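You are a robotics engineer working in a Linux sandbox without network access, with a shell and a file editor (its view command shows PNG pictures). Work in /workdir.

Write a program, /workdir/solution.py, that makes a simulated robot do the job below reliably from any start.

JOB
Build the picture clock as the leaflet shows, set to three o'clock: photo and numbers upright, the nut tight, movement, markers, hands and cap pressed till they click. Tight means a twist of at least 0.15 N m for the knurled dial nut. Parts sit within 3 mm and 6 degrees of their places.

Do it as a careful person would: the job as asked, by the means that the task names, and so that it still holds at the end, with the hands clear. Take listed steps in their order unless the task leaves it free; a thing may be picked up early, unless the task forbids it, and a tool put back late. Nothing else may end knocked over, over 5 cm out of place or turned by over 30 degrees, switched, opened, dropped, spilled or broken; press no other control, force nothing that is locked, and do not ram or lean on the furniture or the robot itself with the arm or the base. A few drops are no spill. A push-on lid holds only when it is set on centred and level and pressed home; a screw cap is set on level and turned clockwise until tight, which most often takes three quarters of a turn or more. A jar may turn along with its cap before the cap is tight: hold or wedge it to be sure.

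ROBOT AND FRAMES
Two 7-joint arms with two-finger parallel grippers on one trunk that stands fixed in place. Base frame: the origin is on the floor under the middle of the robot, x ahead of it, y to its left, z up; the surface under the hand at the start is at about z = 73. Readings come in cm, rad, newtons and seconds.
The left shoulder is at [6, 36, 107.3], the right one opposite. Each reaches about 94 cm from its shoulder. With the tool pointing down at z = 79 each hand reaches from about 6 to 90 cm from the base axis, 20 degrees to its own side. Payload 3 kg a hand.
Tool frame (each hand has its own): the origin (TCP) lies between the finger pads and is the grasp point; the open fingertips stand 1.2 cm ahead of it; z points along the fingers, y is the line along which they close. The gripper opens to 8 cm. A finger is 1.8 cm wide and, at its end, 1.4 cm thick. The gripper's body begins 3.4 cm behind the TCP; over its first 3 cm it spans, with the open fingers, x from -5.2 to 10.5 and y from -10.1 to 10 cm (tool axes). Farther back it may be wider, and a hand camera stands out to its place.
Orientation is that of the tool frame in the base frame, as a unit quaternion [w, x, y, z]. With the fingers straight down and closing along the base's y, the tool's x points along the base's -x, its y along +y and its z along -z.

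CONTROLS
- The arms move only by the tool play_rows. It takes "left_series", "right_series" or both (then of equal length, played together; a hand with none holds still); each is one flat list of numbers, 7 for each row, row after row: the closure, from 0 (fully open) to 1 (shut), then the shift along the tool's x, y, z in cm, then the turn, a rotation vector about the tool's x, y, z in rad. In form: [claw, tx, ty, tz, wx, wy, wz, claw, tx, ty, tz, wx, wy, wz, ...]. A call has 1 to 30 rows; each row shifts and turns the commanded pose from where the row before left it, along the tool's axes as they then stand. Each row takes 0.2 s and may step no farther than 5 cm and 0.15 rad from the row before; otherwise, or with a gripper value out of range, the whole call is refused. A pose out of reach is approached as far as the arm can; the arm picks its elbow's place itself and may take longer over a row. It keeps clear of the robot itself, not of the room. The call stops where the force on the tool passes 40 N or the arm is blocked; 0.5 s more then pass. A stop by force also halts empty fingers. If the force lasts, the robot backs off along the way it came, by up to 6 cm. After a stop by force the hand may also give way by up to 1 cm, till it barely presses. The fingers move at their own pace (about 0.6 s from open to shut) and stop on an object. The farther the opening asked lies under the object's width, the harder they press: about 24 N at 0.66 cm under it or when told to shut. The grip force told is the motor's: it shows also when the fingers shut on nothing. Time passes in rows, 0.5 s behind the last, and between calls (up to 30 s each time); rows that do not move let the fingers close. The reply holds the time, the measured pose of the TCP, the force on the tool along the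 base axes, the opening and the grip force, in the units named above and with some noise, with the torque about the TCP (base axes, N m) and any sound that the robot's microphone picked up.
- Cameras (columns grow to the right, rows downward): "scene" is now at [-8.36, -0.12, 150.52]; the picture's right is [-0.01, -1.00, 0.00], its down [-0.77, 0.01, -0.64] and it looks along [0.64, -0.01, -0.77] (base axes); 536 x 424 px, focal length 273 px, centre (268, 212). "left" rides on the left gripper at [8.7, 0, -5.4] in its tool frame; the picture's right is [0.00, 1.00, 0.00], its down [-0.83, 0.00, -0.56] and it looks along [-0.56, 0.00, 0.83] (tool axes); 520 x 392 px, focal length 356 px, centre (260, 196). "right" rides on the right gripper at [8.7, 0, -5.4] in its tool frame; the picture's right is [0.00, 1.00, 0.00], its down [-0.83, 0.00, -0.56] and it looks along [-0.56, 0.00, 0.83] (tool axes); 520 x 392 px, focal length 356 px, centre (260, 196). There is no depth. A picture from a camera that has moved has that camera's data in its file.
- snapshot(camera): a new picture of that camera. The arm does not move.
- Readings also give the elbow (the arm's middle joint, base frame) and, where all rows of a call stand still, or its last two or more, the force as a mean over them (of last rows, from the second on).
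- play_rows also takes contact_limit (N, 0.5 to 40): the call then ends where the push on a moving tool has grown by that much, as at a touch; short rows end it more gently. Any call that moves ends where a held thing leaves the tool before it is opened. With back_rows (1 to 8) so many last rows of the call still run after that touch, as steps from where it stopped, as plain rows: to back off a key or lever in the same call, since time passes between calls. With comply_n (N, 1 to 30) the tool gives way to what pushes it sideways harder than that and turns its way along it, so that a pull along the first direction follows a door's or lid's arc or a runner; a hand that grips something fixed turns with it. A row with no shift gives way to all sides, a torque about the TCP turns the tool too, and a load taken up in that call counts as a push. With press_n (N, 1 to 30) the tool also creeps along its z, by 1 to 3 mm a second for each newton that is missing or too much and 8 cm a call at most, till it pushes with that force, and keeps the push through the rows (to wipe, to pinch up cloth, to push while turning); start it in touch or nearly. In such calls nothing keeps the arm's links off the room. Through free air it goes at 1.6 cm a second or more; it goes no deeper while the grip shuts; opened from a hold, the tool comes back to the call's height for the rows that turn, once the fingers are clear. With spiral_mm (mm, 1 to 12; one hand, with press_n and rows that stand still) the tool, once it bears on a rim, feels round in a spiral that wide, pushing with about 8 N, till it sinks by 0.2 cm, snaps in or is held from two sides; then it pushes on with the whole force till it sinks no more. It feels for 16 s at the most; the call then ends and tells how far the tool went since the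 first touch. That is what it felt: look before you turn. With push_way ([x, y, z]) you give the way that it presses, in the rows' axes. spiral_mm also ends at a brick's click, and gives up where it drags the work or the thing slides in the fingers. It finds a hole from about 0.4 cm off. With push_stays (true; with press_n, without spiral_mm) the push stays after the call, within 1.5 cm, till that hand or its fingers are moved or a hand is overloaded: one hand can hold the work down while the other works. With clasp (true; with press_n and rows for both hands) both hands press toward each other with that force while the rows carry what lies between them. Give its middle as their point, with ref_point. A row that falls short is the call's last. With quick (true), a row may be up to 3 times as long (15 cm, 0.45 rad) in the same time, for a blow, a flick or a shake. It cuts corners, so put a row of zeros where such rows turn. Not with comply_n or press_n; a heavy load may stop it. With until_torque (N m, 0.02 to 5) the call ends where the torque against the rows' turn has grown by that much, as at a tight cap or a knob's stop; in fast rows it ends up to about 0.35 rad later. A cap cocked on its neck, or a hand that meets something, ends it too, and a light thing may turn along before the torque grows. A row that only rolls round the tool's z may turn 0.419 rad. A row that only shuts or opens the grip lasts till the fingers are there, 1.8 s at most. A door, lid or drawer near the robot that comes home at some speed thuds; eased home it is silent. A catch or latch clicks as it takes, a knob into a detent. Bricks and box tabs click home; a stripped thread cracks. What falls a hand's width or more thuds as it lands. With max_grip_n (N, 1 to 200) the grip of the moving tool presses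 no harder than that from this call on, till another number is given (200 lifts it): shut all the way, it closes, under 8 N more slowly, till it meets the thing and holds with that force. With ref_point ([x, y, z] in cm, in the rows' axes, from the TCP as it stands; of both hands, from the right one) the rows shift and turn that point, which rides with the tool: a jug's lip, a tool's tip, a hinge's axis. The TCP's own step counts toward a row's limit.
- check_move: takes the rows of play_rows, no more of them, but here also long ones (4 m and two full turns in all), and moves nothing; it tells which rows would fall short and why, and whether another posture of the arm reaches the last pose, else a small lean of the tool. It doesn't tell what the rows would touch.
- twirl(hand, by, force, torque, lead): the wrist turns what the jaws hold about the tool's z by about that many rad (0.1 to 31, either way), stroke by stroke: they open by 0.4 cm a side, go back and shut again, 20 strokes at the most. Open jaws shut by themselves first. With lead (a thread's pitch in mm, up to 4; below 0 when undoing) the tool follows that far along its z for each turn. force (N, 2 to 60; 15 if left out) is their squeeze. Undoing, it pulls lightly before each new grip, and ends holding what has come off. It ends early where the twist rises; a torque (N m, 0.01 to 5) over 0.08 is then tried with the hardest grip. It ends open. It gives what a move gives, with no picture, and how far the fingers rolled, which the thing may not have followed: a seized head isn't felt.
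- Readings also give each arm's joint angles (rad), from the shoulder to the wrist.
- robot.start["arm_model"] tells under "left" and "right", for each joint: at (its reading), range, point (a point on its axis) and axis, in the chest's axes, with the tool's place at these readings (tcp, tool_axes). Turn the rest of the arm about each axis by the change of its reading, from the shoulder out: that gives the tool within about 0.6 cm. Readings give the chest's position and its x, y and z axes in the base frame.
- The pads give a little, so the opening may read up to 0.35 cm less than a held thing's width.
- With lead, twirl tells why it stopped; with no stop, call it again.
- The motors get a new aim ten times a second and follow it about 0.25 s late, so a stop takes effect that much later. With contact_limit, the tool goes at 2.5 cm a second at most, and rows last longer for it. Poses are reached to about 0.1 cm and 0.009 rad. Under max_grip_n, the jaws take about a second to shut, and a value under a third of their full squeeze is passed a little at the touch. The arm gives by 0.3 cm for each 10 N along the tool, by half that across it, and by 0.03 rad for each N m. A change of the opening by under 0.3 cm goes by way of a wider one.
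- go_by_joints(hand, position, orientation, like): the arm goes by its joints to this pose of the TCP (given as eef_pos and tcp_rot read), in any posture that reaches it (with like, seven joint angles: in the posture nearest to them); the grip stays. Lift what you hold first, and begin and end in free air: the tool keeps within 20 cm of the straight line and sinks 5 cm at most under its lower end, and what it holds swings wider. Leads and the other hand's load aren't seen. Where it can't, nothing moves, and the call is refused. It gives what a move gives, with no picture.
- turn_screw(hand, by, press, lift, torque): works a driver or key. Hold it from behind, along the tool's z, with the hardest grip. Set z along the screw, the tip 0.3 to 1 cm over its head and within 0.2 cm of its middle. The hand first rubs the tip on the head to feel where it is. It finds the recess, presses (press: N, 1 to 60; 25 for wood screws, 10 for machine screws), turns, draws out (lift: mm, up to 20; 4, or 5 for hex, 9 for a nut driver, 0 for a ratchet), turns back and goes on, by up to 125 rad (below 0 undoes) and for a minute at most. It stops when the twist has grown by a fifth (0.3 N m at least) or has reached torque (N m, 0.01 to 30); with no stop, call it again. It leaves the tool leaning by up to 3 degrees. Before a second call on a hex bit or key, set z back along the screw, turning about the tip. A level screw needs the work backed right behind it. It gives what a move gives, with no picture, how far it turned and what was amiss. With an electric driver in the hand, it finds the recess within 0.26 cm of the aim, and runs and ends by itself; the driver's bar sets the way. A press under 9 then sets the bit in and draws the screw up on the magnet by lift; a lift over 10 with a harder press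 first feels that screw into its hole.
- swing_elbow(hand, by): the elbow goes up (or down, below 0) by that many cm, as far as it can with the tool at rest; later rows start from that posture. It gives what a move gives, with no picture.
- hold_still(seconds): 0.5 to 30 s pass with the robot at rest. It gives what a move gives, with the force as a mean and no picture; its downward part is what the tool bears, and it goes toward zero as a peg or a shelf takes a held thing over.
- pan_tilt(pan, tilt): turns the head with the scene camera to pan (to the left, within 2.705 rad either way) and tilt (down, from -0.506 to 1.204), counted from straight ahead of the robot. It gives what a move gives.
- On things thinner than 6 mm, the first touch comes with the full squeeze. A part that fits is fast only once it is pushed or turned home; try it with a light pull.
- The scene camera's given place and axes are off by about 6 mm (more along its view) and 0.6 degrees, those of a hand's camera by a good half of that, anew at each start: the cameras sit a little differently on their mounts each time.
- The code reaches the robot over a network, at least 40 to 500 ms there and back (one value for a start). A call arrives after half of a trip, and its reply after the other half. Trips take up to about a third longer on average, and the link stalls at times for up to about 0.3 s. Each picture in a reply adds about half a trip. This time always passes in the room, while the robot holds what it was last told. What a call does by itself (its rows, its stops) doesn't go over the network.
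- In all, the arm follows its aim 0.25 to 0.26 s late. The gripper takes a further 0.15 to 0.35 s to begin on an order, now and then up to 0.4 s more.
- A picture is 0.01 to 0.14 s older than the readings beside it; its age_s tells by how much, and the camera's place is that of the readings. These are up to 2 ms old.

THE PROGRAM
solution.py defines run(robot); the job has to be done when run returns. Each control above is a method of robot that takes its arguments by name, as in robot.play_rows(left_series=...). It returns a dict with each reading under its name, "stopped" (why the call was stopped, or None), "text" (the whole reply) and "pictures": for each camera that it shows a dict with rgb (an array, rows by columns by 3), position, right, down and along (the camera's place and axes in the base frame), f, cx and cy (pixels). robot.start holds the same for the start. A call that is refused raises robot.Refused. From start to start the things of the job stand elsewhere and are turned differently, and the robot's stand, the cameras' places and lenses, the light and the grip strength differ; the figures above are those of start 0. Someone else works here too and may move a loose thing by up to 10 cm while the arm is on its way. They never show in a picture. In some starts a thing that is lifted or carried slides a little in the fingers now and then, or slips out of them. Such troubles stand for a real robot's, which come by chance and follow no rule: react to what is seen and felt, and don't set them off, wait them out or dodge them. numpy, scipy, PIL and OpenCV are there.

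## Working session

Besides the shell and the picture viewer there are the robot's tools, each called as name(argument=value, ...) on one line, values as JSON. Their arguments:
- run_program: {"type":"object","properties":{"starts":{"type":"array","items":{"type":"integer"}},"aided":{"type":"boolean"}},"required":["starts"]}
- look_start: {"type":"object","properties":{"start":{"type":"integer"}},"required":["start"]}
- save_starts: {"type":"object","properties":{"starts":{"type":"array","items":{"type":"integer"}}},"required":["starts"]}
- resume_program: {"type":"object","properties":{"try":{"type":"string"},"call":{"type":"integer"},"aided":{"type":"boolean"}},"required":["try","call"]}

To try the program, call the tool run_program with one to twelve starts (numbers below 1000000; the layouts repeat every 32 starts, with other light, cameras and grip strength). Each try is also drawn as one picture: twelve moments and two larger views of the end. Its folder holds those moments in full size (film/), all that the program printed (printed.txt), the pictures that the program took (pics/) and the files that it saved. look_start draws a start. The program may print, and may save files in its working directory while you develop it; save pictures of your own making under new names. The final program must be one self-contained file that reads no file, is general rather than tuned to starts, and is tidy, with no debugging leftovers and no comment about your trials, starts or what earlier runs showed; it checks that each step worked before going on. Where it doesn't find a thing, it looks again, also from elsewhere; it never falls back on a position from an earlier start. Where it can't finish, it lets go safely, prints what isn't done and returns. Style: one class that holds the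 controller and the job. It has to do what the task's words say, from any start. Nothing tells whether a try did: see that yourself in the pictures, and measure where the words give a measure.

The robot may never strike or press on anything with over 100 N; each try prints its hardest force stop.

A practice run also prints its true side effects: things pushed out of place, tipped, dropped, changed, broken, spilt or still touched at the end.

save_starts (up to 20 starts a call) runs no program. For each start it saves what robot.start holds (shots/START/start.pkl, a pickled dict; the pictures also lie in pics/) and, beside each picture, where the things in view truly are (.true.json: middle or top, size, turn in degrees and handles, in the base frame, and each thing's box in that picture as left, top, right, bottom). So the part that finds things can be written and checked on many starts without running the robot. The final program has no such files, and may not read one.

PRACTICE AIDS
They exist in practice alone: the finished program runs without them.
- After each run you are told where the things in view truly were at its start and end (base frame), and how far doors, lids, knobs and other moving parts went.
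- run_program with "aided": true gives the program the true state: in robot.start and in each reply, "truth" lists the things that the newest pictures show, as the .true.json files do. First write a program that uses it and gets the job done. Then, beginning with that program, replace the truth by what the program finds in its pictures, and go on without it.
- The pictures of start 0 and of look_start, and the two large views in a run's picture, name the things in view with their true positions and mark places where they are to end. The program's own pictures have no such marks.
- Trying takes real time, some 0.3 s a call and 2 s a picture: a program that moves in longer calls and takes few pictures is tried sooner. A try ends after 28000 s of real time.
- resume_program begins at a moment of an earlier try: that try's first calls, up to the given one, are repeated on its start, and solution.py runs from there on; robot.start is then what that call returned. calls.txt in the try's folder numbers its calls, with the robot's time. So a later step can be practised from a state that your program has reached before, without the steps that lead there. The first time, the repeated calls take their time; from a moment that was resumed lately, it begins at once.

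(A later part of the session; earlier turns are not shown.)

```bash
cd /workdir; cat dev/e_job.py
```

```text
# ---------------------------------------------------------------- the robot at work

SURVEY = [(x, y, yaw, pitch) for x, yaw, pitch, ys in (
    (66, -1.5, 0, (-29,)), (48, -1.5, 0, (-29,)), (58, -0.7, -0.05, (-28, -18, -8, 2)),
    (58, 0.7, -0.05, (-2, -12, -22, -32)), (36, 0, -0.2, (-32, -21, -10, 1))) for y in ys]
NUT_TORQUE = 0.2
CANDLE_SHIFT, DRAG = 3.6, 8.0
GIVE = 0.03  # cm that the arm gives for each newton


class ClockBuilder:
    """Moves the arms, keeps track of the parts and works through the leaflet's steps.

    A step that goes wrong raises RuntimeError; the hand is then freed and the step is tried afresh.
    """

    def __init__(self, robot):
        self.robot, self.reading = robot, robot.start
        self.closure = dict.fromkeys(SIDES, 0.0)
        self.hand = "right"
        self.cameras = {hand: Bag(fault=np.eye(4), wood=None) for hand in SIDES}
        self.case = self.rack = self.leaflet = self.walls = self.obstacles = self.held = None
        self.steps, self.fitted, self.loose = [], [], []
        self.leads, self.blind_spots, self.failures, self.candle_homes = [], [], [], []
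        self.offsets = cycle([(0, 0, 0, 0), (-2, 5, 0, 0), (3, 2, 0, 0)])
        self.mapped = False
        self.clicks = 0

    # -------- arms

    def tool(self, hand=None):
        hand = hand or self.hand
        turn = Rotation.from_quat(np.roll(self.reading[f"{hand}_tcp_rot"], -1)).as_rotvec()
        return rigid(self.reading[f"{hand}_eef_pos"], turn)

    def width(self):
        return self.reading[f"{self.hand}_width"]

    def note(self, reply):
        """Keeps a reply's readings and counts the clicks heard. True if nothing stopped the call."""
        self.reading = reply
        words = re.findall("[a-z]+", reply["text"])
        self.clicks += words.count("snap") - words.count("pop")
        return not reply["stopped"]

    def series(self, hand, poses):
        """The argument of play_rows that leads through the poses."""
        steps = [inverse(first) @ second for first, second in zip(poses, poses[1:])]
        rows = [(self.closure[hand], *step[:3, 3], *turn_between(np.eye(4), step)) for step in steps]
        return {f"{hand}_series": [float(value) for row in rows for value in row]}

    def play(self, poses, **options):
        """Plays the hand through the poses. True if it got to the last one."""
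        for first in range(0, len(poses) - 1, 30):
            done = self.note(self.robot.play_rows(**self.series(self.hand, poses[first:first + 31]), **options))
            if self.held and self.width() < 0.3:
                self.leads += [self.tool()[:3, 3], poses[first][:3, 3]]
                self.held = None
                raise RuntimeError("the part slipped out of the fingers")
            if not done:
                return False
        return True

    def move(self, goals, step=4.0, tolerance=1.0):
        """Moves through free air, coming to rest at each goal."""
        poses = [self.tool()]
        for goal in goals:
            if goal is goals[-1] or np.abs(goal - poses[-1]).max() > 0.01:
                poses += path(self.hand, poses[-1], goal, step) + [goal]
        if not self.play(poses):
            raise RuntimeError(f"the arm was stopped: {self.reading['stopped']}")
        if np.linalg.norm(self.tool()[:3, 3] - goals[-1][:3, 3]) > tolerance:
            raise RuntimeError("the arm fell short")

    def settle(self, goal):
        """Makes up for the arm's friction with a few small corrections."""
        for _ in range(3):
            if np.abs(goal - self.tool())[:3, 3].max() > 0.04 or np.linalg.norm(turn_between(self.tool(), goal)) > 0.005:
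                self.move([goal], 1.5)

    def creep(self, goal, limit, step=0.25):
        """Goes slowly toward the goal. False if a touch of limit newtons came first."""
        return self.play(sweep(self.hand, self.tool(), [goal, goal], step), contact_limit=limit)

    def grip(self, width):
        self.closure[self.hand] = 1 - width / 8
        self.play([self.tool()] * 2)

    def rise(self, by):
        self.move([raised(self.tool(), by)], 1.5, np.inf)

    def slack(self):
        """How far the held part can slide along the fingers before it leaves them."""
        return 1.2 - carry(self.held.pose, SHAPES[self.held.part.kind].corners)[:, 2].min()

    def travel(self, goal, opening=None, tolerance=1.0):
        """Takes the hand and its load to the goal, over all that stands between."""
        load = finger_points(max(self.width(), opening or 0))
        if self.held:
            points = carry(self.held.pose, SHAPES[self.held.part.kind].points)
            load = np.vstack([load, points, points + self.slack() * UP])
        waypoints = route(self.hand, self.tool(), goal, load, self.room())
        if opening:
            self.closure[self.hand] = 1 - opening / 8
        self.move(waypoints, 3.0 if self.held else 4.0, tolerance)

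    def swing(self, goal):
        """Goes by the joints to a pose high over the table, which leaves the arm untwisted with its elbow up."""
        if self.tool()[2, 3] < 96:
            self.travel(READY[self.hand], tolerance=np.inf)
        if self.tool()[2, 3] < TABLE + 11:
            raise RuntimeError("the arm can't rise")
        outward = np.arctan2(36 - SIDES[self.hand] * goal[1, 3], goal[0, 3] - 6)
        orientation = np.roll(Rotation.from_matrix(goal[:3, :3]).as_quat(), 1)
        if not self.note(self.robot.go_by_joints(hand=self.hand, position=goal[:3, 3].tolist(), orientation=orientation.tolist(),
                                                 like=[float(outward), 0, 0, 2.3, 0, 1, 0])):
            raise RuntimeError(f"the arm was stopped: {self.reading['stopped']}")

    def untwist(self):
        """Gives the arm a good posture again if it is twisted or stretched."""
        joints = self.reading[f"{self.hand}_joint angles"]
        if joints[1] < 0 or abs(joints[2]) > 0.5 or joints[3] < 1.0:
            self.swing(READY[self.hand])

    def use(self, hand):
        """Makes this the working hand; the other one goes out of its way."""
        for self.hand in SIDES:
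            if self.hand != hand and gap(self.tool(), PARKED[self.hand]) > 2:
                self.swing(PARKED[self.hand])
        self.hand = hand
        if hand:
            self.untwist()

    def within_reach(self, hand, goals):
        self.use(hand)
        poses = sweep(hand, self.tool(), goals, 100, 1.0)
        return "every row is in reach" in self.robot.check_move(**self.series(hand, poses))["text"]

    # -------- what stands where

    def boards(self):
        """What parts can lie on."""
        photo = [(SHAPES["photo"], self.case @ step.seat) for step in self.fitted if step.kind == "photo"]
        return [(SHAPES["case"], self.case), (SHAPES["rack"], self.rack)] + photo

    def screens(self):
        """What parts can hide behind."""
        return self.boards() + [(SHAPES["leaflet"], self.leaflet)] + [solid_of(part) for part in self.loose if part.kind == "candle"]

    def built(self):
        return [(SHAPES[step.kind], self.case @ step.seat) for step in self.fitted]

    def solids(self, *without):
        return (self.boards()[:2] + self.built() + [(SHAPES["hanger"], self.case)]
                + [solid_of(part) for part in self.loose if not any(part is other for other in without)])

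    def heights(self, *without):
        return np.maximum(self.obstacles, relief(self.solids(*without)))

    def room(self):
        return widened(self.heights())

    def sockets(self):
        return np.vstack([carry(pose, np.c_[holes, np.zeros(len(holes))])[:, :2] for pose, holes in (
            (self.case, [*TILE_HOLES.values(), *STUD_HOLES]), (self.rack, RACK_ROUND_HOLES + RACK_SQUARE_HOLES))])

    def kinds_left(self):
        return list(dict.fromkeys(step.kind for step in self.steps[len(self.fitted):]))

    def forget(self, part):
        """Takes the part off the list. The map can't do without a candle, and has to be made anew."""
        self.loose = [other for other in self.loose if other is not part]
        self.mapped &= part.kind != "candle"

    # -------- looking

    def picture(self, hand):
        return dict(self.robot.snapshot(camera=hand)["pictures"][hand], tool=self.tool(hand))

    def look(self):
        return make_view(self.picture(self.hand), self.hand, self.width(), self.cameras[self.hand])

    def look_at(self, point, earlier=(), distance=27):
        """A view of the point from the best place within reach, away from the earlier views' places."""
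        tools = np.array([viewing_pose(point, yaw, pitch, distance) for yaw in turns(12) for pitch in (-0.4, -0.15, 0.15, 0.45)])
        eyes = (tools @ MOUNT)[:, :3, 3]
        cost = (np.tile([0, 0.2, 0.6, 1.2], 12) + 10 * (tools[:, 0, 3] > 78)
                + [5 * hidden(point[None], eye, self.screens())[0] for eye in eyes]
                + sum(3 * np.exp(-((eyes - view.eye) ** 2).sum(1) / 100) for view in earlier))
        room, options = self.room(), []
        for hand in SIDES:
            turn = np.abs(posture(hand, tools).yaw - posture(hand, self.tool(hand)[None]).yaw)
            total = cost + effort(hand, tools, 8, room) + 0.15 * turn + 0.5 * (hand != self.hand)
            options += [(total[k], hand, k) for k in np.flatnonzero(np.isfinite(total))]
        for _, hand, k in sorted(options)[:5]:
            if self.within_reach(hand, [tools[k]]):
                self.travel(tools[k], 8)
                return [self.look()]
        return []

    def scan(self):
        """Both hands take pictures of the table from well above it."""
        pictures = {hand: [] for hand in SIDES}
        self.closure = dict.fromkeys(SIDES, 0.0)
        for x, y, yaw, pitch in np.add(SURVEY, next(self.offsets)):
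            goals = {"left": tool_pose((0, 0, 0), yaw, pitch), "right": tool_pose((0, 0, 0), yaw or min(0, y / 64), pitch)}
            ways = {hand: sweep(hand, self.tool(hand), [shifted(goal, (x, y + 42 * (hand == "left"), 105) - (goal @ MOUNT)[:3, 3])], 4.5)
                    for hand, goal in goals.items()}
            rows, series = max(map(len, ways.values())) + 1, {}
            for hand, poses in ways.items():
                series.update(self.series(hand, poses + poses[-1:] * (rows - len(poses))))
            if not self.note(self.robot.play_rows(**series)):
                raise RuntimeError(f"the arms were stopped: {self.reading['stopped']}")
            for hand in SIDES:
                pictures[hand].append(self.picture(hand))
        for hand in SIDES:
            self.cameras[hand].wood = wood_hue(pictures[hand])
        return [make_view(picture, hand, 8, self.cameras[hand]) for hand in SIDES for picture in pictures[hand]]

    def fit_boards(self, views, case, rack, reaches):
        return calibrate(views, [(SHAPES["case face"], case), (SHAPES["rack"], rack)], self.cameras, reaches)

    def find_boards(self, views):
        case = find_board(views, [*TILE_HOLES.values(), *STUD_HOLES], CASE_TOP, QUARTER)
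        rack = find_board(views, RACK_ROUND_HOLES + RACK_SQUARE_HOLES, RACK_TOP, np.pi)
        case, rack = self.fit_boards(views, case, rack, (0.8, 0.6, 0.4, 0.25, 0.15, 0.1))
        if agreement(views, SHAPES["case face"], case) < 0.3:
            raise RuntimeError("the case was not found")
        self.case = upright_case(views, case)
        self.rack = max(rack, rack @ yawed((0, 0, 0), np.pi), key=lambda pose: agreement(views, SHAPES["rack"], pose))
        self.steps = leaflet_steps(self.case)

    def close_views(self, hand, point):
        """Views from all round the point, from as near as the hand works."""
        tools = np.array([tool_pose(point, yaw) for yaw in turns(16)])
        yaws = posture(hand, tools).yaw
        usable = [k for k in np.argsort(yaws) if effort(hand, tools[k], 8, self.room())[0] < 2]
        views = []
        for k in dict.fromkeys(part[0] for part in (usable, usable[len(usable) // 3:], usable[2 * len(usable) // 3:], usable[-1:]) if part):
            if self.within_reach(hand, [tools[k]]):
                self.travel(tools[k], 8)
                views.append(self.look())
        return views

    def survey(self):
        """Maps the table: the case, the rack, what is in the way, and the loose parts."""
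        if self.obstacles is not None:
            self.use(None)
        self.hand, self.mapped = "right", False
        for part in self.loose:
            part.inspected = False
        views = self.scan()
        if not self.fitted:
            self.find_boards(views)
        elif not self.case_at(seek_case(views, self.case, self.built())):
            raise RuntimeError("the case was not found")
        self.leaflet = find_leaflet(views, self.boards())
        self.walls = find_walls(views, self.boards(), self.leaflet)
        columns = find_columns(views, self.boards())
        candles = list(find_candles(views, find_obstacles(columns, self.boards(), [], self.walls), self.boards()))
        self.candle_homes = self.candle_homes or [candle.pose[:2, 3] for candle in candles]
        self.loose = [part for part in self.loose if part.kind != "candle"] + candles
        self.take_stock(views, relief(self.boards()[:1]) == 0 if self.obstacles is None else np.ones(CELLS, bool))
        self.obstacles = find_obstacles(columns, self.boards(), self.loose, self.walls)
        self.blind_spots = [hub_of(part) for part in self.loose if doubtful(part)] + blind_spots(views, self.screens(), self.walls)
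        if not self.fitted:
            views += self.close_views("left", self.rack[:3, 3] + (RACK_TOP + 4.5) * UP)
            views += self.close_views("right", self.case[:3, 3] + (CASE_TOP + 3.5) * UP)
            self.case, self.rack = self.fit_boards(views, self.case, self.rack, (0.25, 0.15, 0.1, 0.07))
        self.mapped = True

    def take_stock(self, views, wanted):
        """Brings the list of loose parts up to date for the wanted cells. Doubtful parts are made out afresh."""
        screens, wanted = self.screens(), wanted & (distance_to(self.walls > 0) > 0.6)
        for part in self.loose:
            shown = best_views(views, hub_of(part), screens, 4) if part.kind != "candle" else []
            if shown and wanted[map_cells(hub_of(part))] and (doubtful(part) or merit(shown, part.kind, part.pose, screens) < 0.3):
                self.forget(part)
        known = self.built()[2 * (len(self.fitted) > 1):] + [(SHAPES["hanger"], self.case)] + [solid_of(part) for part in self.loose]
        self.loose += find_parts(views, self.kinds_left(), relief(self.boards()), screens, self.sockets(), wanted, known)

    def search(self, place):
        """Looks from two sides for parts around the place."""
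        point, views = np.r_[place[:2], TABLE + 0.8 + relief(self.boards())[map_cells(place)]], []
        for _ in range(2):
            views += self.look_at(point, views)
        if views:
            self.take_stock(views, away_from(place) < 16)

    def case_at(self, pose):
< truncated lines 293-466 >
... was")
        spot = spot_at(hub_of(part), KINDS[part.kind].paint, part.width, relief(self.boards()), self.sockets())
        other = identify(views, self.kinds_left(), spot, blockers) if part.kind not in ("movement", "photo") else None
        same = not other or (other.kind == part.kind and abs(lean(other.pose) - lean(part.pose)) < 0.2
                             and abs(other.pose[2, 3] - part.pose[2, 3]) < 0.3)
        if not same:
            margin = 0.01 + 0.1 * np.linalg.norm(hub_of(other) - hub_of(part))
            same = other.merit < merit(views, part.kind, part.pose, blockers) + margin
        if not same:
            part.kind, part.pose, part.merit, part.number = other.kind, other.pose, other.merit, None
        read_face(views, part, blockers)
        part.inspected = True
        return same and part.number == number and np.linalg.norm(turn_between(before, part.pose)) < 0.3

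    def pick(self, part, move):
        """Pinches the part and lifts it. False if it turns out to be fast in the case."""
        goal, how = part.pose @ move.hold, HANDLING[part.kind]
        self.settle(raised(goal, 2.6))
        untouched = self.creep(goal, 4, 0.3)
        if self.tool()[2, 3] - goal[2, 3] < (0.6 if untouched else 0.25):
            self.settle(goal)
            self.grip(0)
        self.forget(part)
        if not (0.5 < self.width() < move.opening - 0.15 if move.rough else -0.4 < self.width() - how.width < 0.25):
            self.leads.append(hub_of(part))
            if self.width() > 0.3:
                self.grip(move.opening)
            raise RuntimeError("the fingers did not get the part")
        pose = inverse(self.tool()) @ part.pose
        self.held = Bag(part=part, pose=shifted(pose, (0, -carry(pose, np.mean(how.band) * UP)[1], 0)), sure=not move.rough, tries=0)
        pull, part.clicked = 25 if part.clicked else 2.5, False
        if relief(self.boards()[:1])[map_cells(hub_of(part))] > 0 and not self.creep(raised(self.tool(), 1.0), pull, 0.1):
            self.release()
            return False
        self.rise(2.5)
        return True

    def drag(self, part, move):
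        """Sets one finger on the part and draws it along the table."""
        goal, way = part.pose @ move.hold, (move.end - part.pose)[:3, 3]
        self.settle(raised(goal, 1.0))
        self.forget(part)
        self.leads.append(hub_of(part) + way / 2)
        if not self.creep(raised(goal, -0.4), 2, 0.15):
            tool = self.tool()
            self.play([tool] * 4 + path(self.hand, tool, shifted(tool, way), 0.4), press_n=4, push_way=(-tool[2, :3]).tolist())
        self.rise(4)

    def holding_at(self, pose):
        """The tool pose that puts the held part at this pose."""
        return pose @ inverse(self.held.pose)

    def release(self):
        width, self.held = self.width(), None
        self.grip(width + 0.9)

    def lay(self, end):
        """Puts the held part down on the table in that pose."""
        part = self.held.part
        over = 1.8 + self.slack() + (0 if self.held.sure else SHAPES[part.kind].extent)
        self.travel(self.holding_at(raised(end, over)))
        sure = self.held.sure and self.check_hold(self.look())
        goal = self.holding_at(end)
        if effort(self.hand, raised(goal, 0.3), self.width(), self.room())[0] == np.inf:
            goal = shifted(self.tool(), (0, 0, goal[2, 3] - self.tool()[2, 3]))
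        if sure:
            self.settle(raised(goal, 1.0))
        if not self.creep(raised(goal, -0.4), 2, 0.15):
            self.move([raised(self.tool(), max(0, GIVE * (self.reading[f"{self.hand}_contact_force"][2] - 1)))])
        part.pose, part.layings = self.tool() @ self.held.pose, part.layings + 1
        self.release()
        self.rise(5)
        if sure and lean(part.pose) < 0.25:
            part.pose = resting(part.kind, 0, heading(part.pose), hub_of(part), TABLE)
            self.loose.append(part)
        else:
            self.leads.append(hub_of(part))

    def press(self, kind):
        """Pushes straight down, feeling round for the hole. The nut sinks too little for that to be felt, and is rubbed round once."""
        tool = self.tool()
        push = dict(press_n=HANDLING[kind].force, push_way=(-tool[2, :3]).tolist())
        if kind == "nut":
            self.play([tool] * 3 + [shifted(tool, (x, y, 0)) for x, y in ring(0.2, count=16)] + [tool], **push)
        else:
            self.play([tool] * 4, spiral_mm=2.5, **push)

    def push_home(self, step):
        """Lowers the held part into its seat, ledge by ledge. True once it has clicked or, if it has no catch, is down."""
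        def above_seat():
            return (self.tool() @ self.held.pose)[2, 3] - (self.case @ step.seat)[2, 3]

        def home():
            return self.clicks > clicks or above_seat() < {"nut": 0.75, "photo": 0.3}.get(step.kind, -np.inf)

        clicks, force = self.clicks, HANDLING[step.kind].force
        for _ in range(4):
            self.creep(raised(self.tool(), -above_seat() - 0.4), 3)
            if not home() and above_seat() < 0.35:
                self.creep(raised(self.tool(), -0.3 - GIVE * force), force, 0.08)
            before = above_seat()
            if not home():
                self.press(step.kind)
            if home() or not 0.3 < above_seat() < before - 0.25:
                break
        return home()

    def insert(self, step, end):
        """Takes the held part to its seat and presses it home."""
        entry, seat, near = HANDLING[step.kind].entry, inverse(self.case) @ end, False
        self.travel(self.holding_at(raised(end, entry + 4)))
        for _ in range(6):
            view = self.look()
            if not self.check_hold(view):
                raise RuntimeError("the part has turned over in the fingers")
            in_view = self.check_case(view, self.built())
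            goal = self.holding_at(self.case @ seat)
            if effort(self.hand, raised(goal, 0.3), self.width() + 0.8, self.room(), True)[0] == np.inf:
                raise RuntimeError("the hand can't reach the seat with the part as it is held")
            if not in_view:
                self.travel(raised(goal, entry + 4))
            self.settle(raised(goal, entry + 0.7))
            if near and in_view:
                if self.push_home(step):
                    return self.release()
                self.rise(goal[2, 3] + entry + 0.9 - self.tool()[2, 3])
            near = True
        raise RuntimeError("the part would not go into its seat")

    def straddle_nut(self, step):
        """Looks where the case is now and sets the open fingers round the nut. Returns the tool's pose there."""
        self.rise(TABLE + 8.5 - self.tool()[2, 3])
        self.check_case(self.look(), self.built())
        axis, yaws, room = (self.case @ step.seat)[:3, 3] + 1.45 * UP, turns(24), self.room()
        costs = effort(self.hand, [tool_pose(axis + 0.7 * UP, yaw) for yaw in yaws], 3.8, room)
        tool = tool_pose(axis, yaws[np.argmin(sum(np.roll(np.minimum(costs, 50), k) for k in range(-5, 6)))])
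        self.travel(raised(tool, 2), 3.8)
        self.settle(raised(tool, 2))
        if not self.creep(tool, 5, 0.4):
            raise RuntimeError("the fingers did not get round the nut")
        self.settle(tool)
        return tool

    def tighten(self, step):
        """Turns the nut down its thread till it stands up to the twist that counts as tight."""
        for _ in range(5):
            self.straddle_nut(step)
            self.note(self.robot.twirl(hand=self.hand, by=20, force=25, torque=NUT_TORQUE + 0.05, lead=0.2))
            self.grip(3.8)
            tool = self.straddle_nut(step)
            self.grip(0)
            if abs(self.width() - HANDLING["nut"].width) > 0.5:
                self.grip(3.8)
                self.unfit(step)
                raise RuntimeError("the nut is not on its thread")
            self.play([tool @ yawed((0, 0, 0), turn) for turn in np.arange(0, 0.6, 0.04)], until_torque=NUT_TORQUE)
            tight = "torque" in (self.reading["stopped"] or "")
            self.grip(3.8)
            if tight:
                return
        raise RuntimeError("the nut would not tighten")

    def unfit(self, step):
        """Notes that the step's part is not in its seat after all, and has to be looked for there."""
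        self.fitted.remove(step)
        self.leads.append((self.case @ step.seat)[:3, 3])

    def seated_pose(self, step, views):
        """The pose in which the views show the step's part in its seat; None if it is not there, or is raised."""
        seat, model = self.case @ step.seat, SHAPES[step.kind]
        blockers = self.boards()[:1] + [(SHAPES[other.kind], self.case @ other.seat) for other in self.fitted if other is not step]
        spread = (0.03, 0.03, 0.3, 0.01, 0.01, 0.2 * (step.kind not in ROUND))
        fits = [refine(views, model, seat @ yawed((0, 0, 0), spin), spread, (0.25, 0.15, 0.1, 0.05), blockers, seat)
                for spin in (turns(72) if step.kind in BLADES else [0])]
        score, pose = max(((agreement(views, model, fit, blockers), fit) for fit in fits), key=lambda one: one[0])
        log('  verify', step.name, dp(seat, pose), round(score, 2), true_near(carry(seat, model.middle)))  #DBG
        return pose if score > (0.5 if step.kind in BLADES else 0.25) and abs(pose[2, 3] - seat[2, 3]) < 0.3 else None

    def sits_right(self, step, pose):
        return pose is not None and abs(turn_between(self.case @ step.seat, pose)[2]) < (0.06 if step.kind in BLADES else 0.1)

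    def verify(self, step):
        """Looks whether the part has stayed in its seat, if need be from two more sides."""
        self.rise(6)
        views = [self.look()]
        if self.check_case(views[0], self.built()) and self.sits_right(step, self.seated_pose(step, views)):
            return
        for _ in range(2):
            views += self.look_at((self.case @ step.seat)[:3, 3], views, 20)
        pose = self.seated_pose(step, views[1:])
        if self.sits_right(step, pose):
            return
        self.unfit(step)
        if pose is not None and step.kind in BLADES:
            seat, self.leads = self.case @ step.seat, []
            self.loose.append(new_part(step.kind, seat @ yawed((0, 0, 0), turn_between(seat, pose)[2]), 1.0, 0.9, clicked=True))
        raise RuntimeError("the part does not sit right")

    # -------- the job

    def bring(self, step):
        """One go at the step's part: it ends seated, or better placed or better known for the next go."""
        part, move, makes_room = self.choose(step)
        self.failures.append(part.pose @ move.hold)
        wanted = self.inspect(part, move) and (makes_room or part.kind == step.kind and part.number in (None, step.number))
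        if wanted and move.drags:
            return self.drag(part, move)
        if wanted and not self.pick(part, move):
            if part.kind == step.kind and gap(part.pose, self.case @ step.seat) < 0.5:
                return self.fitted.append(step)
            raise RuntimeError("the part is fast in the case")
        if wanted or part.kind == step.kind:
            self.failures.pop()
        if not wanted:
            self.rise(4)
        elif move.final:
            self.insert(step, move.end)
            self.fitted.append(step)
        else:
            self.lay(move.end)

    def attempt(self, step):
        """Carries the step on from where it stands."""
        if not self.mapped:
            self.survey()
        if step in self.fitted:
            self.look_at((self.case @ step.seat)[:3, 3], distance=20)
        else:
            self.bring(step)
        if step in self.fitted:
            if step.kind == "nut":
                self.tighten(step)
            self.verify(step)
            step.done = True

    def free_hand(self):
        """Lifts the hand clear and puts down what it holds."""
        self.rise(max(1.0, TABLE + 11 - self.tool()[2, 3]))
        if self.held:
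            self.untwist()
            part, hold, heights = self.held.part, inverse(self.held.pose), self.heights()
            part.pose, spots = self.tool() @ self.held.pose, open_spots(heights, self.held.tries + 3)[-3:]
            self.held.tries += 1
            options = [(hold, end, cost) for end, cost in layings(part, hold, spots, heading(part.pose), not self.held.sure)]
            moves = cheapest_moves(self.hand, options, self.width() + 0.8, widened(heights))
            self.lay(moves[0].end if moves else shifted(part.pose, np.r_[spots[0][0], TABLE + 2] - hub_of(part)))

    def persist(self, action, done, setbacks):
        """Repeats the action till done() holds, freeing the hand after each of at most so many setbacks."""
        trouble = False
        for _ in range(3 * setbacks):
            try:
                if trouble or self.held:
                    self.free_hand()
                    trouble = False
                action()
            except (RuntimeError, self.robot.Refused) as error:
                trouble, setbacks = True, setbacks - 1
                print("Setback:", error)
            if done():
                return
            if setbacks < 0:
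                break
        raise LookupError("it failed too often")

    def review(self):
        """Looks over the finished clock from three sides and tells whether all that shows is still in its seat."""
        views = []
        self.persist(lambda: views.extend(self.look_at(self.case[:3, 3] + 4 * UP, views, 24)), lambda: len(views) > 2, 3)
        self.case_at(follow_case(views, [(self.case, 0.25)], self.built()))
        amiss = [step.name for step in self.steps[3:] if not self.sits_right(step, self.seated_pose(step, views))]
        print(f"Not seen in its seat at the end: {', '.join(amiss)}." if amiss else "The clock is built and set to three o'clock.")

    def build(self):
        try:
            self.persist(self.survey, lambda: self.mapped, 2)
            for step in self.steps:
                self.persist(lambda: self.attempt(step), lambda: step.done, 12)
            self.review()
        except LookupError as error:
            left = [step.name for step in self.steps if not step.done] or ["the last look" if self.steps else "the whole clock"]
            print(f"Gave up on {left[0]}: {error}. Not done: {', '.join(left)}.")
        if self.obstacles is not None:
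            self.withdraw()

    def withdraw(self):
        """Leaves both hands empty and clear of the clock."""
        try:
            self.persist(lambda: self.use(None), lambda: self.hand is None, 3)
        except LookupError:
            print("The hands could not be parked.")
            if self.held:
                self.held = None
                self.creep(raised(self.tool(), TABLE + 1.4 - self.tool()[2, 3]), 3)
                self.release()
                self.play(sweep(self.hand, self.tool(), [raised(self.tool(), 8)]))


def run(robot):
    ClockBuilder(robot).build()
```

```bash
cd /workdir; sed -n 290,470p dev/e_job.py
```

```text
            self.take_stock(views, away_from(place) < 16)

    def case_at(self, pose):
        if pose is not None:
            self.case = pose
        return pose is not None

    def check_case(self, view, things):
        """Follows the case; if it has been pushed away, looks for it from higher up. True if the view showed it."""
        def blockers(seen):
            return things + ([(SHAPES[self.held.part.kind], seen.tool @ self.held.pose)] if self.held else [])

        guesses = [(shifted(self.case, (x, y, 0)), 0.25) for x, y in [(0, 0), *ring(0.5, count=4)]]
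        if self.case_at(follow_case([view], guesses, blockers(view))):
            return True
        self.rise(TABLE + 22 - self.tool()[2, 3])
        view = self.look()
        if not self.case_at(seek_case([view], self.case, blockers(view)[len(things):])):
            self.mapped = False
            raise RuntimeError("the case is not where it was")
        return False

    def check_hold(self, view):
        """Measures how the part sits in the fingers, where it may have slid, swung or spun. True if that could be seen."""
        kind, start = self.held.part.kind, view.tool @ self.held.pose
        model, enough = SHAPES[kind], 0.58 if kind in BLADES else 0.35
        pinch = view.tool @ rigid(carry(self.held.pose, np.mean(HANDLING[kind].band) * UP))

        def fit(shifts, swings, spins, spread, doubt):
            starts = [pinch @ rigid((x, 0, z), (0, swing, 0)) @ inverse(pinch) @ start @ yawed((0, 0, 0), spin)
                      for (x, z), swing, spin in product(shifts, swings, spins)]
            fits = [refine([view], model, pose, spread, (0.3,) * (len(spins) > 1) + (0.15, 0.1, 0.05), frame=pinch) for pose in starts]
            return max(((agreement([view], model, pose) - doubt, pose) for pose in fits), key=lambda one: one[0])

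        around, free = ((0, 0), (0, 0.35), (-0.35, 0), (0.35, 0)), (0.15, 0.08, 0.25, 0.08, 0.15, 0.15)
        fits = [fit(((0, 0), (-0.2, 0), (0.2, 0)), [0], [0], (0.1, 0.03, 0.03, 0.005, 0.01, 0.04), 0),
                fit(around, [0], [0], (0.15, 0.08, 0.2, 0.06, 0.06, 0.12), 0.08), fit(around, (-0.3, 0.3), [0], free, 0.15)]
        spins = np.linspace(-0.7, 0.7, 15) if kind in SPINNING else [0]
        if kind in SPINNING:
            fits.append(fit([(0, 0)], [0], spins, (0.1, 0.03, 0.03, 0.005, 0.01, 0.1), 0.03))
        if max(score for score, _ in fits) < enough + 0.15:
            fits.append(fit(around[:2], (-0.6, -0.3, 0, 0.3, 0.6), spins, free, 0.1 if kind in BLADES else 0.2))
            fits.append(fit(around, (-1.5, -1.2, -0.9, -0.6, 0.6, 0.9, 1.2, 1.5), [0], free, 0.2))
            fits.append(fit([(0, z) for z in np.arange(0.3, self.slack() + 0.4, 0.4)], [0], [0], free, 0.15))
        log('  fits', *[f'{s:.2f} {dp(self.held.pose, inverse(view.tool) @ p)}' for s, p in fits[:2]], *[f'{s:.2f}' for s, p in fits[2:]])  #DBG
        score, pose = max(fits, key=lambda one: one[0])
        self.held.sure = score > enough
        if self.held.sure:
            self.held.pose = inverse(view.tool) @ pose
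        return self.held.sure

    # -------- choosing a part and a way to move it

    def candidates(self, step):
        """The loose parts that are, or on a closer look may be, the step's part; the likeliest first."""
        def doubt(part):
            if part.kind == step.kind and part.number in (step.number, None):
                return (part.number != step.number) + 0.5 * (not upright(part)) + doubtful(part)
            return 3 - part.merit if part.kind == LOOK_ALIKES.get(step.kind) and not part.inspected else np.inf

        near = [part for part in self.loose if doubt(part) < np.inf]
        return sorted(near, key=lambda part: doubt(part) - 0.2 * part.layings - part.merit)

    def in_the_way(self, step):
        """The loose parts that lie on the case where the step's part is to go."""
        taken = distance_to(relief([(SHAPES[step.kind], self.case @ step.seat)]) > 0) < 1.0
        return [part for part in self.loose if (taken & (relief([solid_of(part)]) > 0)).any()]

    def moves(self, part, step):
        """Ways to bring the part to its seat, or else nearer to that by putting it down afresh; the best first."""
        heights, seat = self.heights(part), self.case @ step.seat
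        room, spots = widened(heights), open_spots(heights)
        seats = [seat @ yawed((0, 0, 0), turn) for turn in turns(24 if part.kind in ROUND else 1)]
        seated = Bag(kind=step.kind, pose=seat)
        afresh = min((cost for hand in SIDES for _, cost in pickups(seated, hand, room, manners(seated)[0])), default=9)
        for manner in manners(part):
            ready = part.kind == step.kind and part.number == step.number and upright(part) and not manner.rough
            release, moves = (manner.opening if manner.rough else HANDLING[part.kind].width) + 0.8, []
            for hand in SIDES:
                holds = pickups(part, hand, room, manner, self.failures)
                direct = [(hold, end, cost) for hold, cost in holds for end in seats
                          if ready and (part.kind not in BLADES or hold[:3, 0] @ BLADES[part.kind] > 0.45)]
                anew = [(hold, end, cost + more + afresh + 1.2 + 2 * part.layings * ready)
                         for hold, cost in holds[:8 if upright(part) or manner.rough else None]
                         for end, more in layings(part, hold, spots, heading(seat), manner.rough)]
                for options, final in ((direct, True), (anew, False)):
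                    moves += [Bag(final=final, **vars(move), **vars(manner)) for move in cheapest_moves(hand, options, release, room)]
            yield from sorted(moves, key=lambda move: move.cost)[:24:3]

    def shifts(self, part, manner, ends):
        """Moves that take the part to one of the ends, given as (pose, cost); the best first."""
        room, moves = widened(self.heights(part)), []
        for hand in SIDES:
            options = [(hold, end, cost + more) for hold, cost in pickups(part, hand, room, manner, self.failures) for end, more in ends]
            moves += [Bag(final=False, **vars(move), **vars(manner))
                      for move in cheapest_moves(hand, options, manner.opening, room, manner.lenient)]
        return sorted(moves, key=lambda move: move.cost)

    def drags(self, part):
        """Moves that draw the part along the table with one finger, to where a hand can pinch it."""
        heights, ends = self.heights(part), []
        for x, y in ring(DRAG, count=12):
            way = [shifted(part.pose, (share * x, share * y, 0)) for share in (0.25, 0.5, 0.75, 1)]
            if not heights[relief([(SHAPES[part.kind], pose) for pose in way]) > 0].any():
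                ends.append((way[-1], access(Bag(kind=part.kind, pose=way[-1]), heights, [])))
        return self.shifts(part, manner_of(8, drags=True), ends)

    def candle_shifts(self, candle, part):
        """Moves that set a candle a little off its place, so that a hand can get at the part beside it."""
        home = min(self.candle_homes, key=lambda place: np.linalg.norm(place - candle.pose[:2, 3]))
        untouched = np.linalg.norm(home - candle.pose[:2, 3]) < 1
        heights, others, ends = self.heights(candle), self.heights(candle, part), []
        for place in ring(CANDLE_SHIFT, *home, count=12):
            end = shifted(candle.pose, np.r_[place - candle.pose[:2, 3], 0])
            if distance_to(heights > 0)[map_cells(place)] > 1.8:
                cost = access(part, np.maximum(others, relief([(SHAPES["candle"], end)])), self.failures)
                ends.append((end, min(cost, 30 if untouched else np.inf) - 0.2 * gap(end, part.pose)))
        return self.shifts(candle, manners(candle)[0], ends)

    def clearings(self, part, step):
        """For a part that no hand can get at: (neighbour, move) that would make room for one."""
        near = [other for other in self.loose if other is not part and gap(other.pose, part.pose) < 11]
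        candles = [other for other in near if other.kind == "candle"]
        for other in near:
            if other.kind != "candle" and access(part, self.heights(part, other), self.failures) < np.inf:
                yield from ((other, move) for move in self.moves(other, step))
        if candles and access(part, self.heights(part, *candles), self.failures) < np.inf:
            yield from sorted(((candle, move) for candle in candles for move in self.candle_shifts(candle, part)),
                              key=lambda option: option[1].cost)

    def options(self, step):
        """(part, move, whether the move only makes room) that would bring the step on; the best first."""
        blocking, parts = self.in_the_way(step), self.candidates(step)
        for part in blocking + parts:
            yield from ((part, move, bool(blocking)) for move in self.moves(part, step) if not blocking or part is blocking[0])
        for part in blocking or [part for part in parts if part.kind == step.kind and not doubtful(part)]:
            yield from ((other, move, True) for other, move in self.clearings(part, step))
            yield from ((part, move, True) for move in self.drags(part))

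    def choose(self, step):
        """The best option that the arm can carry out. Looks again, nearby and then all over, while there is none."""
        tried = None
        while True:
            while self.leads:
                known = list(self.loose)
                self.search(self.leads.pop(0))
                if any(part.kind == step.kind and not any(part is old for old in known) for part in self.loose):
                    self.leads = []
            stock = [id(part) for part in self.loose]
            for part, move, makes_room in self.options(step) if stock != tried else ():
                grasp, end = part.pose @ move.hold, move.end @ move.hold
                if self.within_reach(move.hand, [raised(grasp, 7), grasp, raised(grasp, 7), raised(end, 6), end]):
                    return part, move, makes_room
            tried = stock
            if self.blind_spots:
                self.leads, self.blind_spots = self.blind_spots, []
            elif step.surveys < 2:
                step.surveys, tried = step.surveys + 1, None
                self.survey()
            else:
                raise LookupError("its part is not to be found within reach")

    # -------- handling a part

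    def inspect(self, part, move):
        """Comes down over the part and looks at it twice. True if it is what it seemed and lies as it did."""
        before, number, views, blockers = part.pose, part.number, [], self.solids(part)
        self.travel(raised(part.pose @ move.hold, 7), move.opening)
        for height in (7, 2.6):
            reached = not views or self.creep(raised(part.pose @ move.hold, height), 5, 0.5)
            views.append(self.look())
            part.pose = track(views, part, blockers)
            part.merit = merit(views[-1:], part.kind, part.pose, blockers)
            if part.merit < 0.28 or not reached:
                self.forget(part)
                self.leads.append(hub_of(part))
                raise RuntimeError("the part is not where it was")
        spot = spot_at(hub_of(part), KINDS[part.kind].paint, part.width, relief(self.boards()), self.sockets())
        other = identify(views, self.kinds_left(), spot, blockers) if part.kind not in ("movement", "photo") else None
        same = not other or (other.kind == part.kind and abs(lean(other.pose) - lean(part.pose)) < 0.2
                             and abs(other.pose[2, 3] - part.pose[2, 3]) < 0.3)
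```

```bash
cd /workdir; cat lg.sh; grep -v "go_by_joints\|fits \|calib\|  case " runs/036_start144/log.txt | awk '$1>=135 && $1<=260' | cut -c1-200
```

```text
L () 
{ 
    grep -v '^ *[0-9]* *[0-9]*     [a-z]*[0-9]*\[' runs/$1/log.txt | sed 's/stopped in row \([0-9]*\) ([a-z]* hand): /row \1 /; s/the force on the tool changed by as much as was asked.*pose[a-z ]*/TOUCH/; s/the force on the tool passed its limit at 40 N.*/FORCE40/' | cut -c1-${2:-200}
}
S(){ L $1 ${2:-175} | grep -v "contact_limit': [45]} .*w [0-9.]* $" | grep -v 'go_by_joints.*w [0-9.]* $' | sed 's/TRUE [a-z ]*/T /; s/play_rows //; s/contact_limit/cl/; s/it sank and bears again.*heard/SANK/; s/it sank and bears again.*/SANK/; s/ 73.00 / /'; }
 137    214     play_rows {'contact_limit': 4} pos [34.12, -32.56, 74.61] F [-0.2, 0.6, -0.2] w 3.83 
 142    220   picked w True 2.4 bend [0.24] [0.234, 0.178, -0.073, 2.916, 0.201, 0.248, -0.014]
 144    223   hold d[-0.05  0.08 -0.  ] r[ 0.02 -0.03  0.42] agr 0.44->0.73 mid [ 59.03 -23.19  84.25] [59.03 -23.19 83.85 h72.8 l0.4] TRUE knurled dial nut [59.1, -23.3, 84.3] y99.0 t0
 148    227   hold d[-0.01  0.03 -0.02] r[-0.02  0.17  0.38] agr 0.64->0.73 mid [ 58.8  -23.32  80.9 ] [58.80 -23.33 80.50 h73.4 l0.3] TRUE knurled dial nut [58.9, -23.4, 80.9] y100.0 t0
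 151    233     play_rows {'contact_limit': 3} pos [58.93, -23.16, 78.81] F [0.2, 1.7, -4.9] w 2.39 stopped in row 14 (right hand): the force on the tool changed by as much as was asked; the commanded
 151    233   home True [-0.02 -0.10 4.28 h165.2 l0.1] seat [0.00 0.00 3.70 h0.0 l0.0]
 157    241     play_rows {'contact_limit': 5} pos [58.8, -23.21, 78.1] F [0.6, 0.2, -0.1] w 3.79 
 161    310     twirl {'by': 20, 'force': 25, 'torque': 0.25, 'lead': 0.2} pos [58.82, -23.45, 78.02] F [-0.4, 0.3, -0.2] w 3.98 
 161    310       ['fingers rolled: 19.024']
 165    315 !! Setback: the arm fell short
 165    315 FREE
 166    316 STEP nut real 615 cpu 63
 167    317 !! Setback: the arm can't rise
 167    317 FREE
 168    318 STEP nut real 618 cpu 63
 170    322 !! Setback: the arm was stopped: stopped (right hand): the force on the tool passed its limit at 40 N (the readings are from after the stop); the commanded pose is now the measured one
 170    322 FREE
 171    323 STEP nut real 624 cpu 64
 185    347     play_rows {'contact_limit': 5} pos [58.52, -21.39, 78.19] F [0.1, 0.3, 0.4] w 3.8 
 189    415     twirl {'by': 20, 'force': 25, 'torque': 0.25, 'lead': 0.2} pos [58.36, -21.51, 78.05] F [-1.0, 0.1, 1.0] w 3.87 
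 189    415       ['fingers rolled: 18.85']
 193    420 !! Setback: the arm fell short
 193    420 FREE
 194    421 STEP nut real 794 cpu 65
 196    425   swing right [1.583, 1.501, -1.485, 2.124, 1.55, 1.464, 2.073] -> [0.368, 0.188, -0.026, 1.958, 0.005, 0.998, 0.038]
 208    444     play_rows {'contact_limit': 5} pos [56.65, -16.63, 78.09] F [0.5, 0.2, 0.0] w 3.76 
 212    463     twirl {'by': 20, 'force': 25, 'torque': 0.25, 'lead': 0.2} pos [56.68, -16.53, 78.21] F [-0.2, 0.2, -0.5] w 3.86 the twist at the wrist rose to the torque asked for
 212    463       ['fingers rolled: 0.663']
 218    470     play_rows {'contact_limit': 5} pos [56.58, -16.58, 78.11] F [-0.8, -0.7, -0.5] w 3.86 
 223    476     play_rows {'until_torque': 0.2} pos [56.66, -16.56, 78.14] F [0.5, 0.4, 0.1] w 2.46 stopped in row 2 (right hand): the torque grew by the amount asked; the commanded pose is now the me
 226    478   verify nut d[-0.01 -0.   -0.01] r[-0.07  0.05 -0.  ] 0.69 TRUE knurled dial nut [56.6, -16.6, 77.1] y72.0 t0
 226    478 STEP tile 9 real 885 cpu 67
 230    486   choose tile9[74.02 12.81 73.00 h1.9 l0.0] m0.61 left    final cost 0.9 open 3.8 [74.02 12.61 75.28 y-88 p-0] -> [56.72 -8.74 78.08 y178 p-0]
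 233    493     play_rows {'contact_limit': 5} pos [74.17, 12.57, 77.96] F [-0.2, 0.2, 0.2] w 3.83 
 234    493   inspect None tile9[74.05 12.82 73.00 h1.9 l0.0] m0.03 d[0.03 0.   0.  ] r[0.   0.   0.08] TRUE round hour stud [78.4, 9.4, 73.8] y-128.0 t0
 234    493 !! Setback: the part is not where it was
 234    493 FREE
 235    495 STEP tile 9 real 908 cpu 68
 235    495   search [74.05 12.82 74.25]
 241    502     new ['tile9[78.61 20.97 73.00 h3.2 l0.0] m0.48'] gone []
 242    502   choose tile9[78.61 20.97 73.00 h3.2 l0.0] m0.48 left    final cost 0.7 open 3.8 [78.81 20.98 75.28 y3 p-0] -> [56.91 -8.95 78.08 y-92 p-0]
 245    509     play_rows {'contact_limit': 5} pos [78.64, 20.83, 77.95] F [0.1, -0.2, 0.0] w 3.79 
 246    509   inspect True tile9[78.54 20.97 73.00 h3.6 l0.0] m0.61 d[-0.08  0.01  0.  ] r[0.   0.   0.34] TRUE number nine tile [78.5, 20.9, 73.8] y4.0 t0
 250    516     play_rows {'contact_limit': 4} pos [78.67, 20.9, 75.33] F [-0.6, -1.2, -0.5] w 3.79 
 255    521   picked w True 2.48 bend [0.86] [0.288, 1.005, -0.117, 1.283, 0.126, 0.862, 0.208]
 257    525   hold d[0.09 0.04 0.  ] r[0.01 0.53 1.28] agr 0.31->0.86 mid [57.02 -8.73 81.54] [57.02 -8.72 80.71 h-93.5 l0.4] TRUE number nine tile [57.0, -8.7, 81.6] y-93.0 t0
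```

```bash
cd /workdir; awk '$1>=150 && $1<=212' runs/036_start144/log.txt | cut -c1-260; sed -n 152,212p runs/036_start144/calls.txt | cut -c1-250
```

```text
 151    233     play_rows {'contact_limit': 3} pos [58.93, -23.16, 78.81] F [0.2, 1.7, -4.9] w 2.39 stopped in row 14 (right hand): the force on the tool changed by as much as was asked; the commanded pose now 
 151    233   home True [-0.02 -0.10 4.28 h165.2 l0.1] seat [0.00 0.00 3.70 h0.0 l0.0]
 154    235   case [58.88 -23.28 73.00 h-91.3 l0.0] d[-0.    0.02  0.  ] r agr 0.89
 157    241     play_rows {'contact_limit': 5} pos [58.8, -23.21, 78.1] F [0.6, 0.2, -0.1] w 3.79 
 161    310     twirl {'by': 20, 'force': 25, 'torque': 0.25, 'lead': 0.2} pos [58.82, -23.45, 78.02] F [-0.4, 0.3, -0.2] w 3.98 
 161    310       ['fingers rolled: 19.024']
 164    313   case [58.80 -23.35 73.00 h-91.8 l0.0] d[-0.08 -0.07  0.  ] r agr 0.85
 165    315 !! Setback: the arm fell short
 165    315 FREE
 166    316 STEP nut real 615 cpu 63
 167    317 !! Setback: the arm can't rise
 167    317 FREE
 168    318 STEP nut real 618 cpu 63
 170    322     go_by_joints {} pos [55.89, -22.74, 80.5] F [1.4, 0.5, -0.3] w 3.8 stopped (right hand): the force on the tool passed its limit at 40 N (the readings are from after the stop); t
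 170    322 !! Setback: the arm was stopped: stopped (right hand): the force on the tool passed its limit at 40 N (the readings are from after the stop); the commanded pose is now the measured one
 170    322 FREE
 171    323 STEP nut real 624 cpu 64
 180    337   case [58.45 -21.32 73.00 h-91.1 l0.0] d[-0.34  2.03  0.  ] r agr 0.81
 185    347     play_rows {'contact_limit': 5} pos [58.52, -21.39, 78.19] F [0.1, 0.3, 0.4] w 3.8 
 189    415     twirl {'by': 20, 'force': 25, 'torque': 0.25, 'lead': 0.2} pos [58.36, -21.51, 78.05] F [-1.0, 0.1, 1.0] w 3.87 
 189    415       ['fingers rolled: 18.85']
 192    417   case [58.32 -21.45 73.00 h-91.2 l0.0] d[-0.14 -0.13  0.  ] r agr 0.87
 193    420 !! Setback: the arm fell short
 193    420 FREE
 194    421 STEP nut real 794 cpu 65
 196    425   swing right [1.583, 1.501, -1.485, 2.124, 1.55, 1.464, 2.073] -> [0.368, 0.188, -0.026, 1.958, 0.005, 0.998, 0.038]
 203    435   case [56.68 -16.54 73.00 h-92.4 l0.0] d[-1.63  4.9   0.  ] r agr 0.60
 208    444     play_rows {'contact_limit': 5} pos [56.65, -16.63, 78.09] F [0.5, 0.2, 0.0] w 3.76 
 212    463     twirl {'by': 20, 'force': 25, 'torque': 0.25, 'lead': 0.2} pos [56.68, -16.53, 78.21] F [-0.2, 0.2, -0.5] w 3.86 the twist at the wrist rose to the torque asked for
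 212    463       ['fingers rolled: 0.663']
152 234.0 s play_rows
153 235.2 s play_rows
154 235.3 s snapshot
155 237.9 s play_rows
156 238.9 s play_rows
157 240.9 s play_rows
158 241.9 s play_rows
159 242.9 s play_rows
160 243.9 s play_rows
161 310.1 s twirl
162 311.6 s play_rows
163 313.0 s play_rows
164 313.1 s snapshot
165 315.4 s play_rows
166 316.4 s play_rows
167 317.4 s play_rows
168 318.4 s play_rows
169 319.4 s play_rows
170 321.9 s go_by_joints
171 323.2 s play_rows
172 327.8 s play_rows
173 329.9 s go_by_joints
174 330.0 s check_move
175 332.3 s play_rows
176 332.4 s snapshot
177 334.2 s play_rows
178 334.3 s snapshot
179 337.3 s play_rows
180 337.4 s snapshot
181 341.7 s play_rows
182 342.7 s play_rows
183 343.7 s play_rows
184 344.7 s play_rows
185 346.7 s play_rows
186 347.7 s play_rows
187 348.7 s play_rows
188 349.7 s play_rows
189 414.9 s twirl
190 415.7 s play_rows
191 417.1 s play_rows
192 417.2 s snapshot
193 419.8 s play_rows
194 420.8 s play_rows
195 421.7 s play_rows
196 425.2 s go_by_joints
197 425.4 s check_move
198 429.8 s play_rows
199 429.9 s snapshot
200 431.8 s play_rows
201 432.0 s snapshot
202 434.9 s play_rows
203 435.1 s snapshot
204 439.4 s play_rows
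205 440.4 s play_rows
206 441.4 s play_rows
207 442.4 s play_rows
208 444.4 s play_rows
209 445.4 s play_rows
210 446.4 s play_rows
211 447.4 s play_rows
212 462.8 s twirl
```

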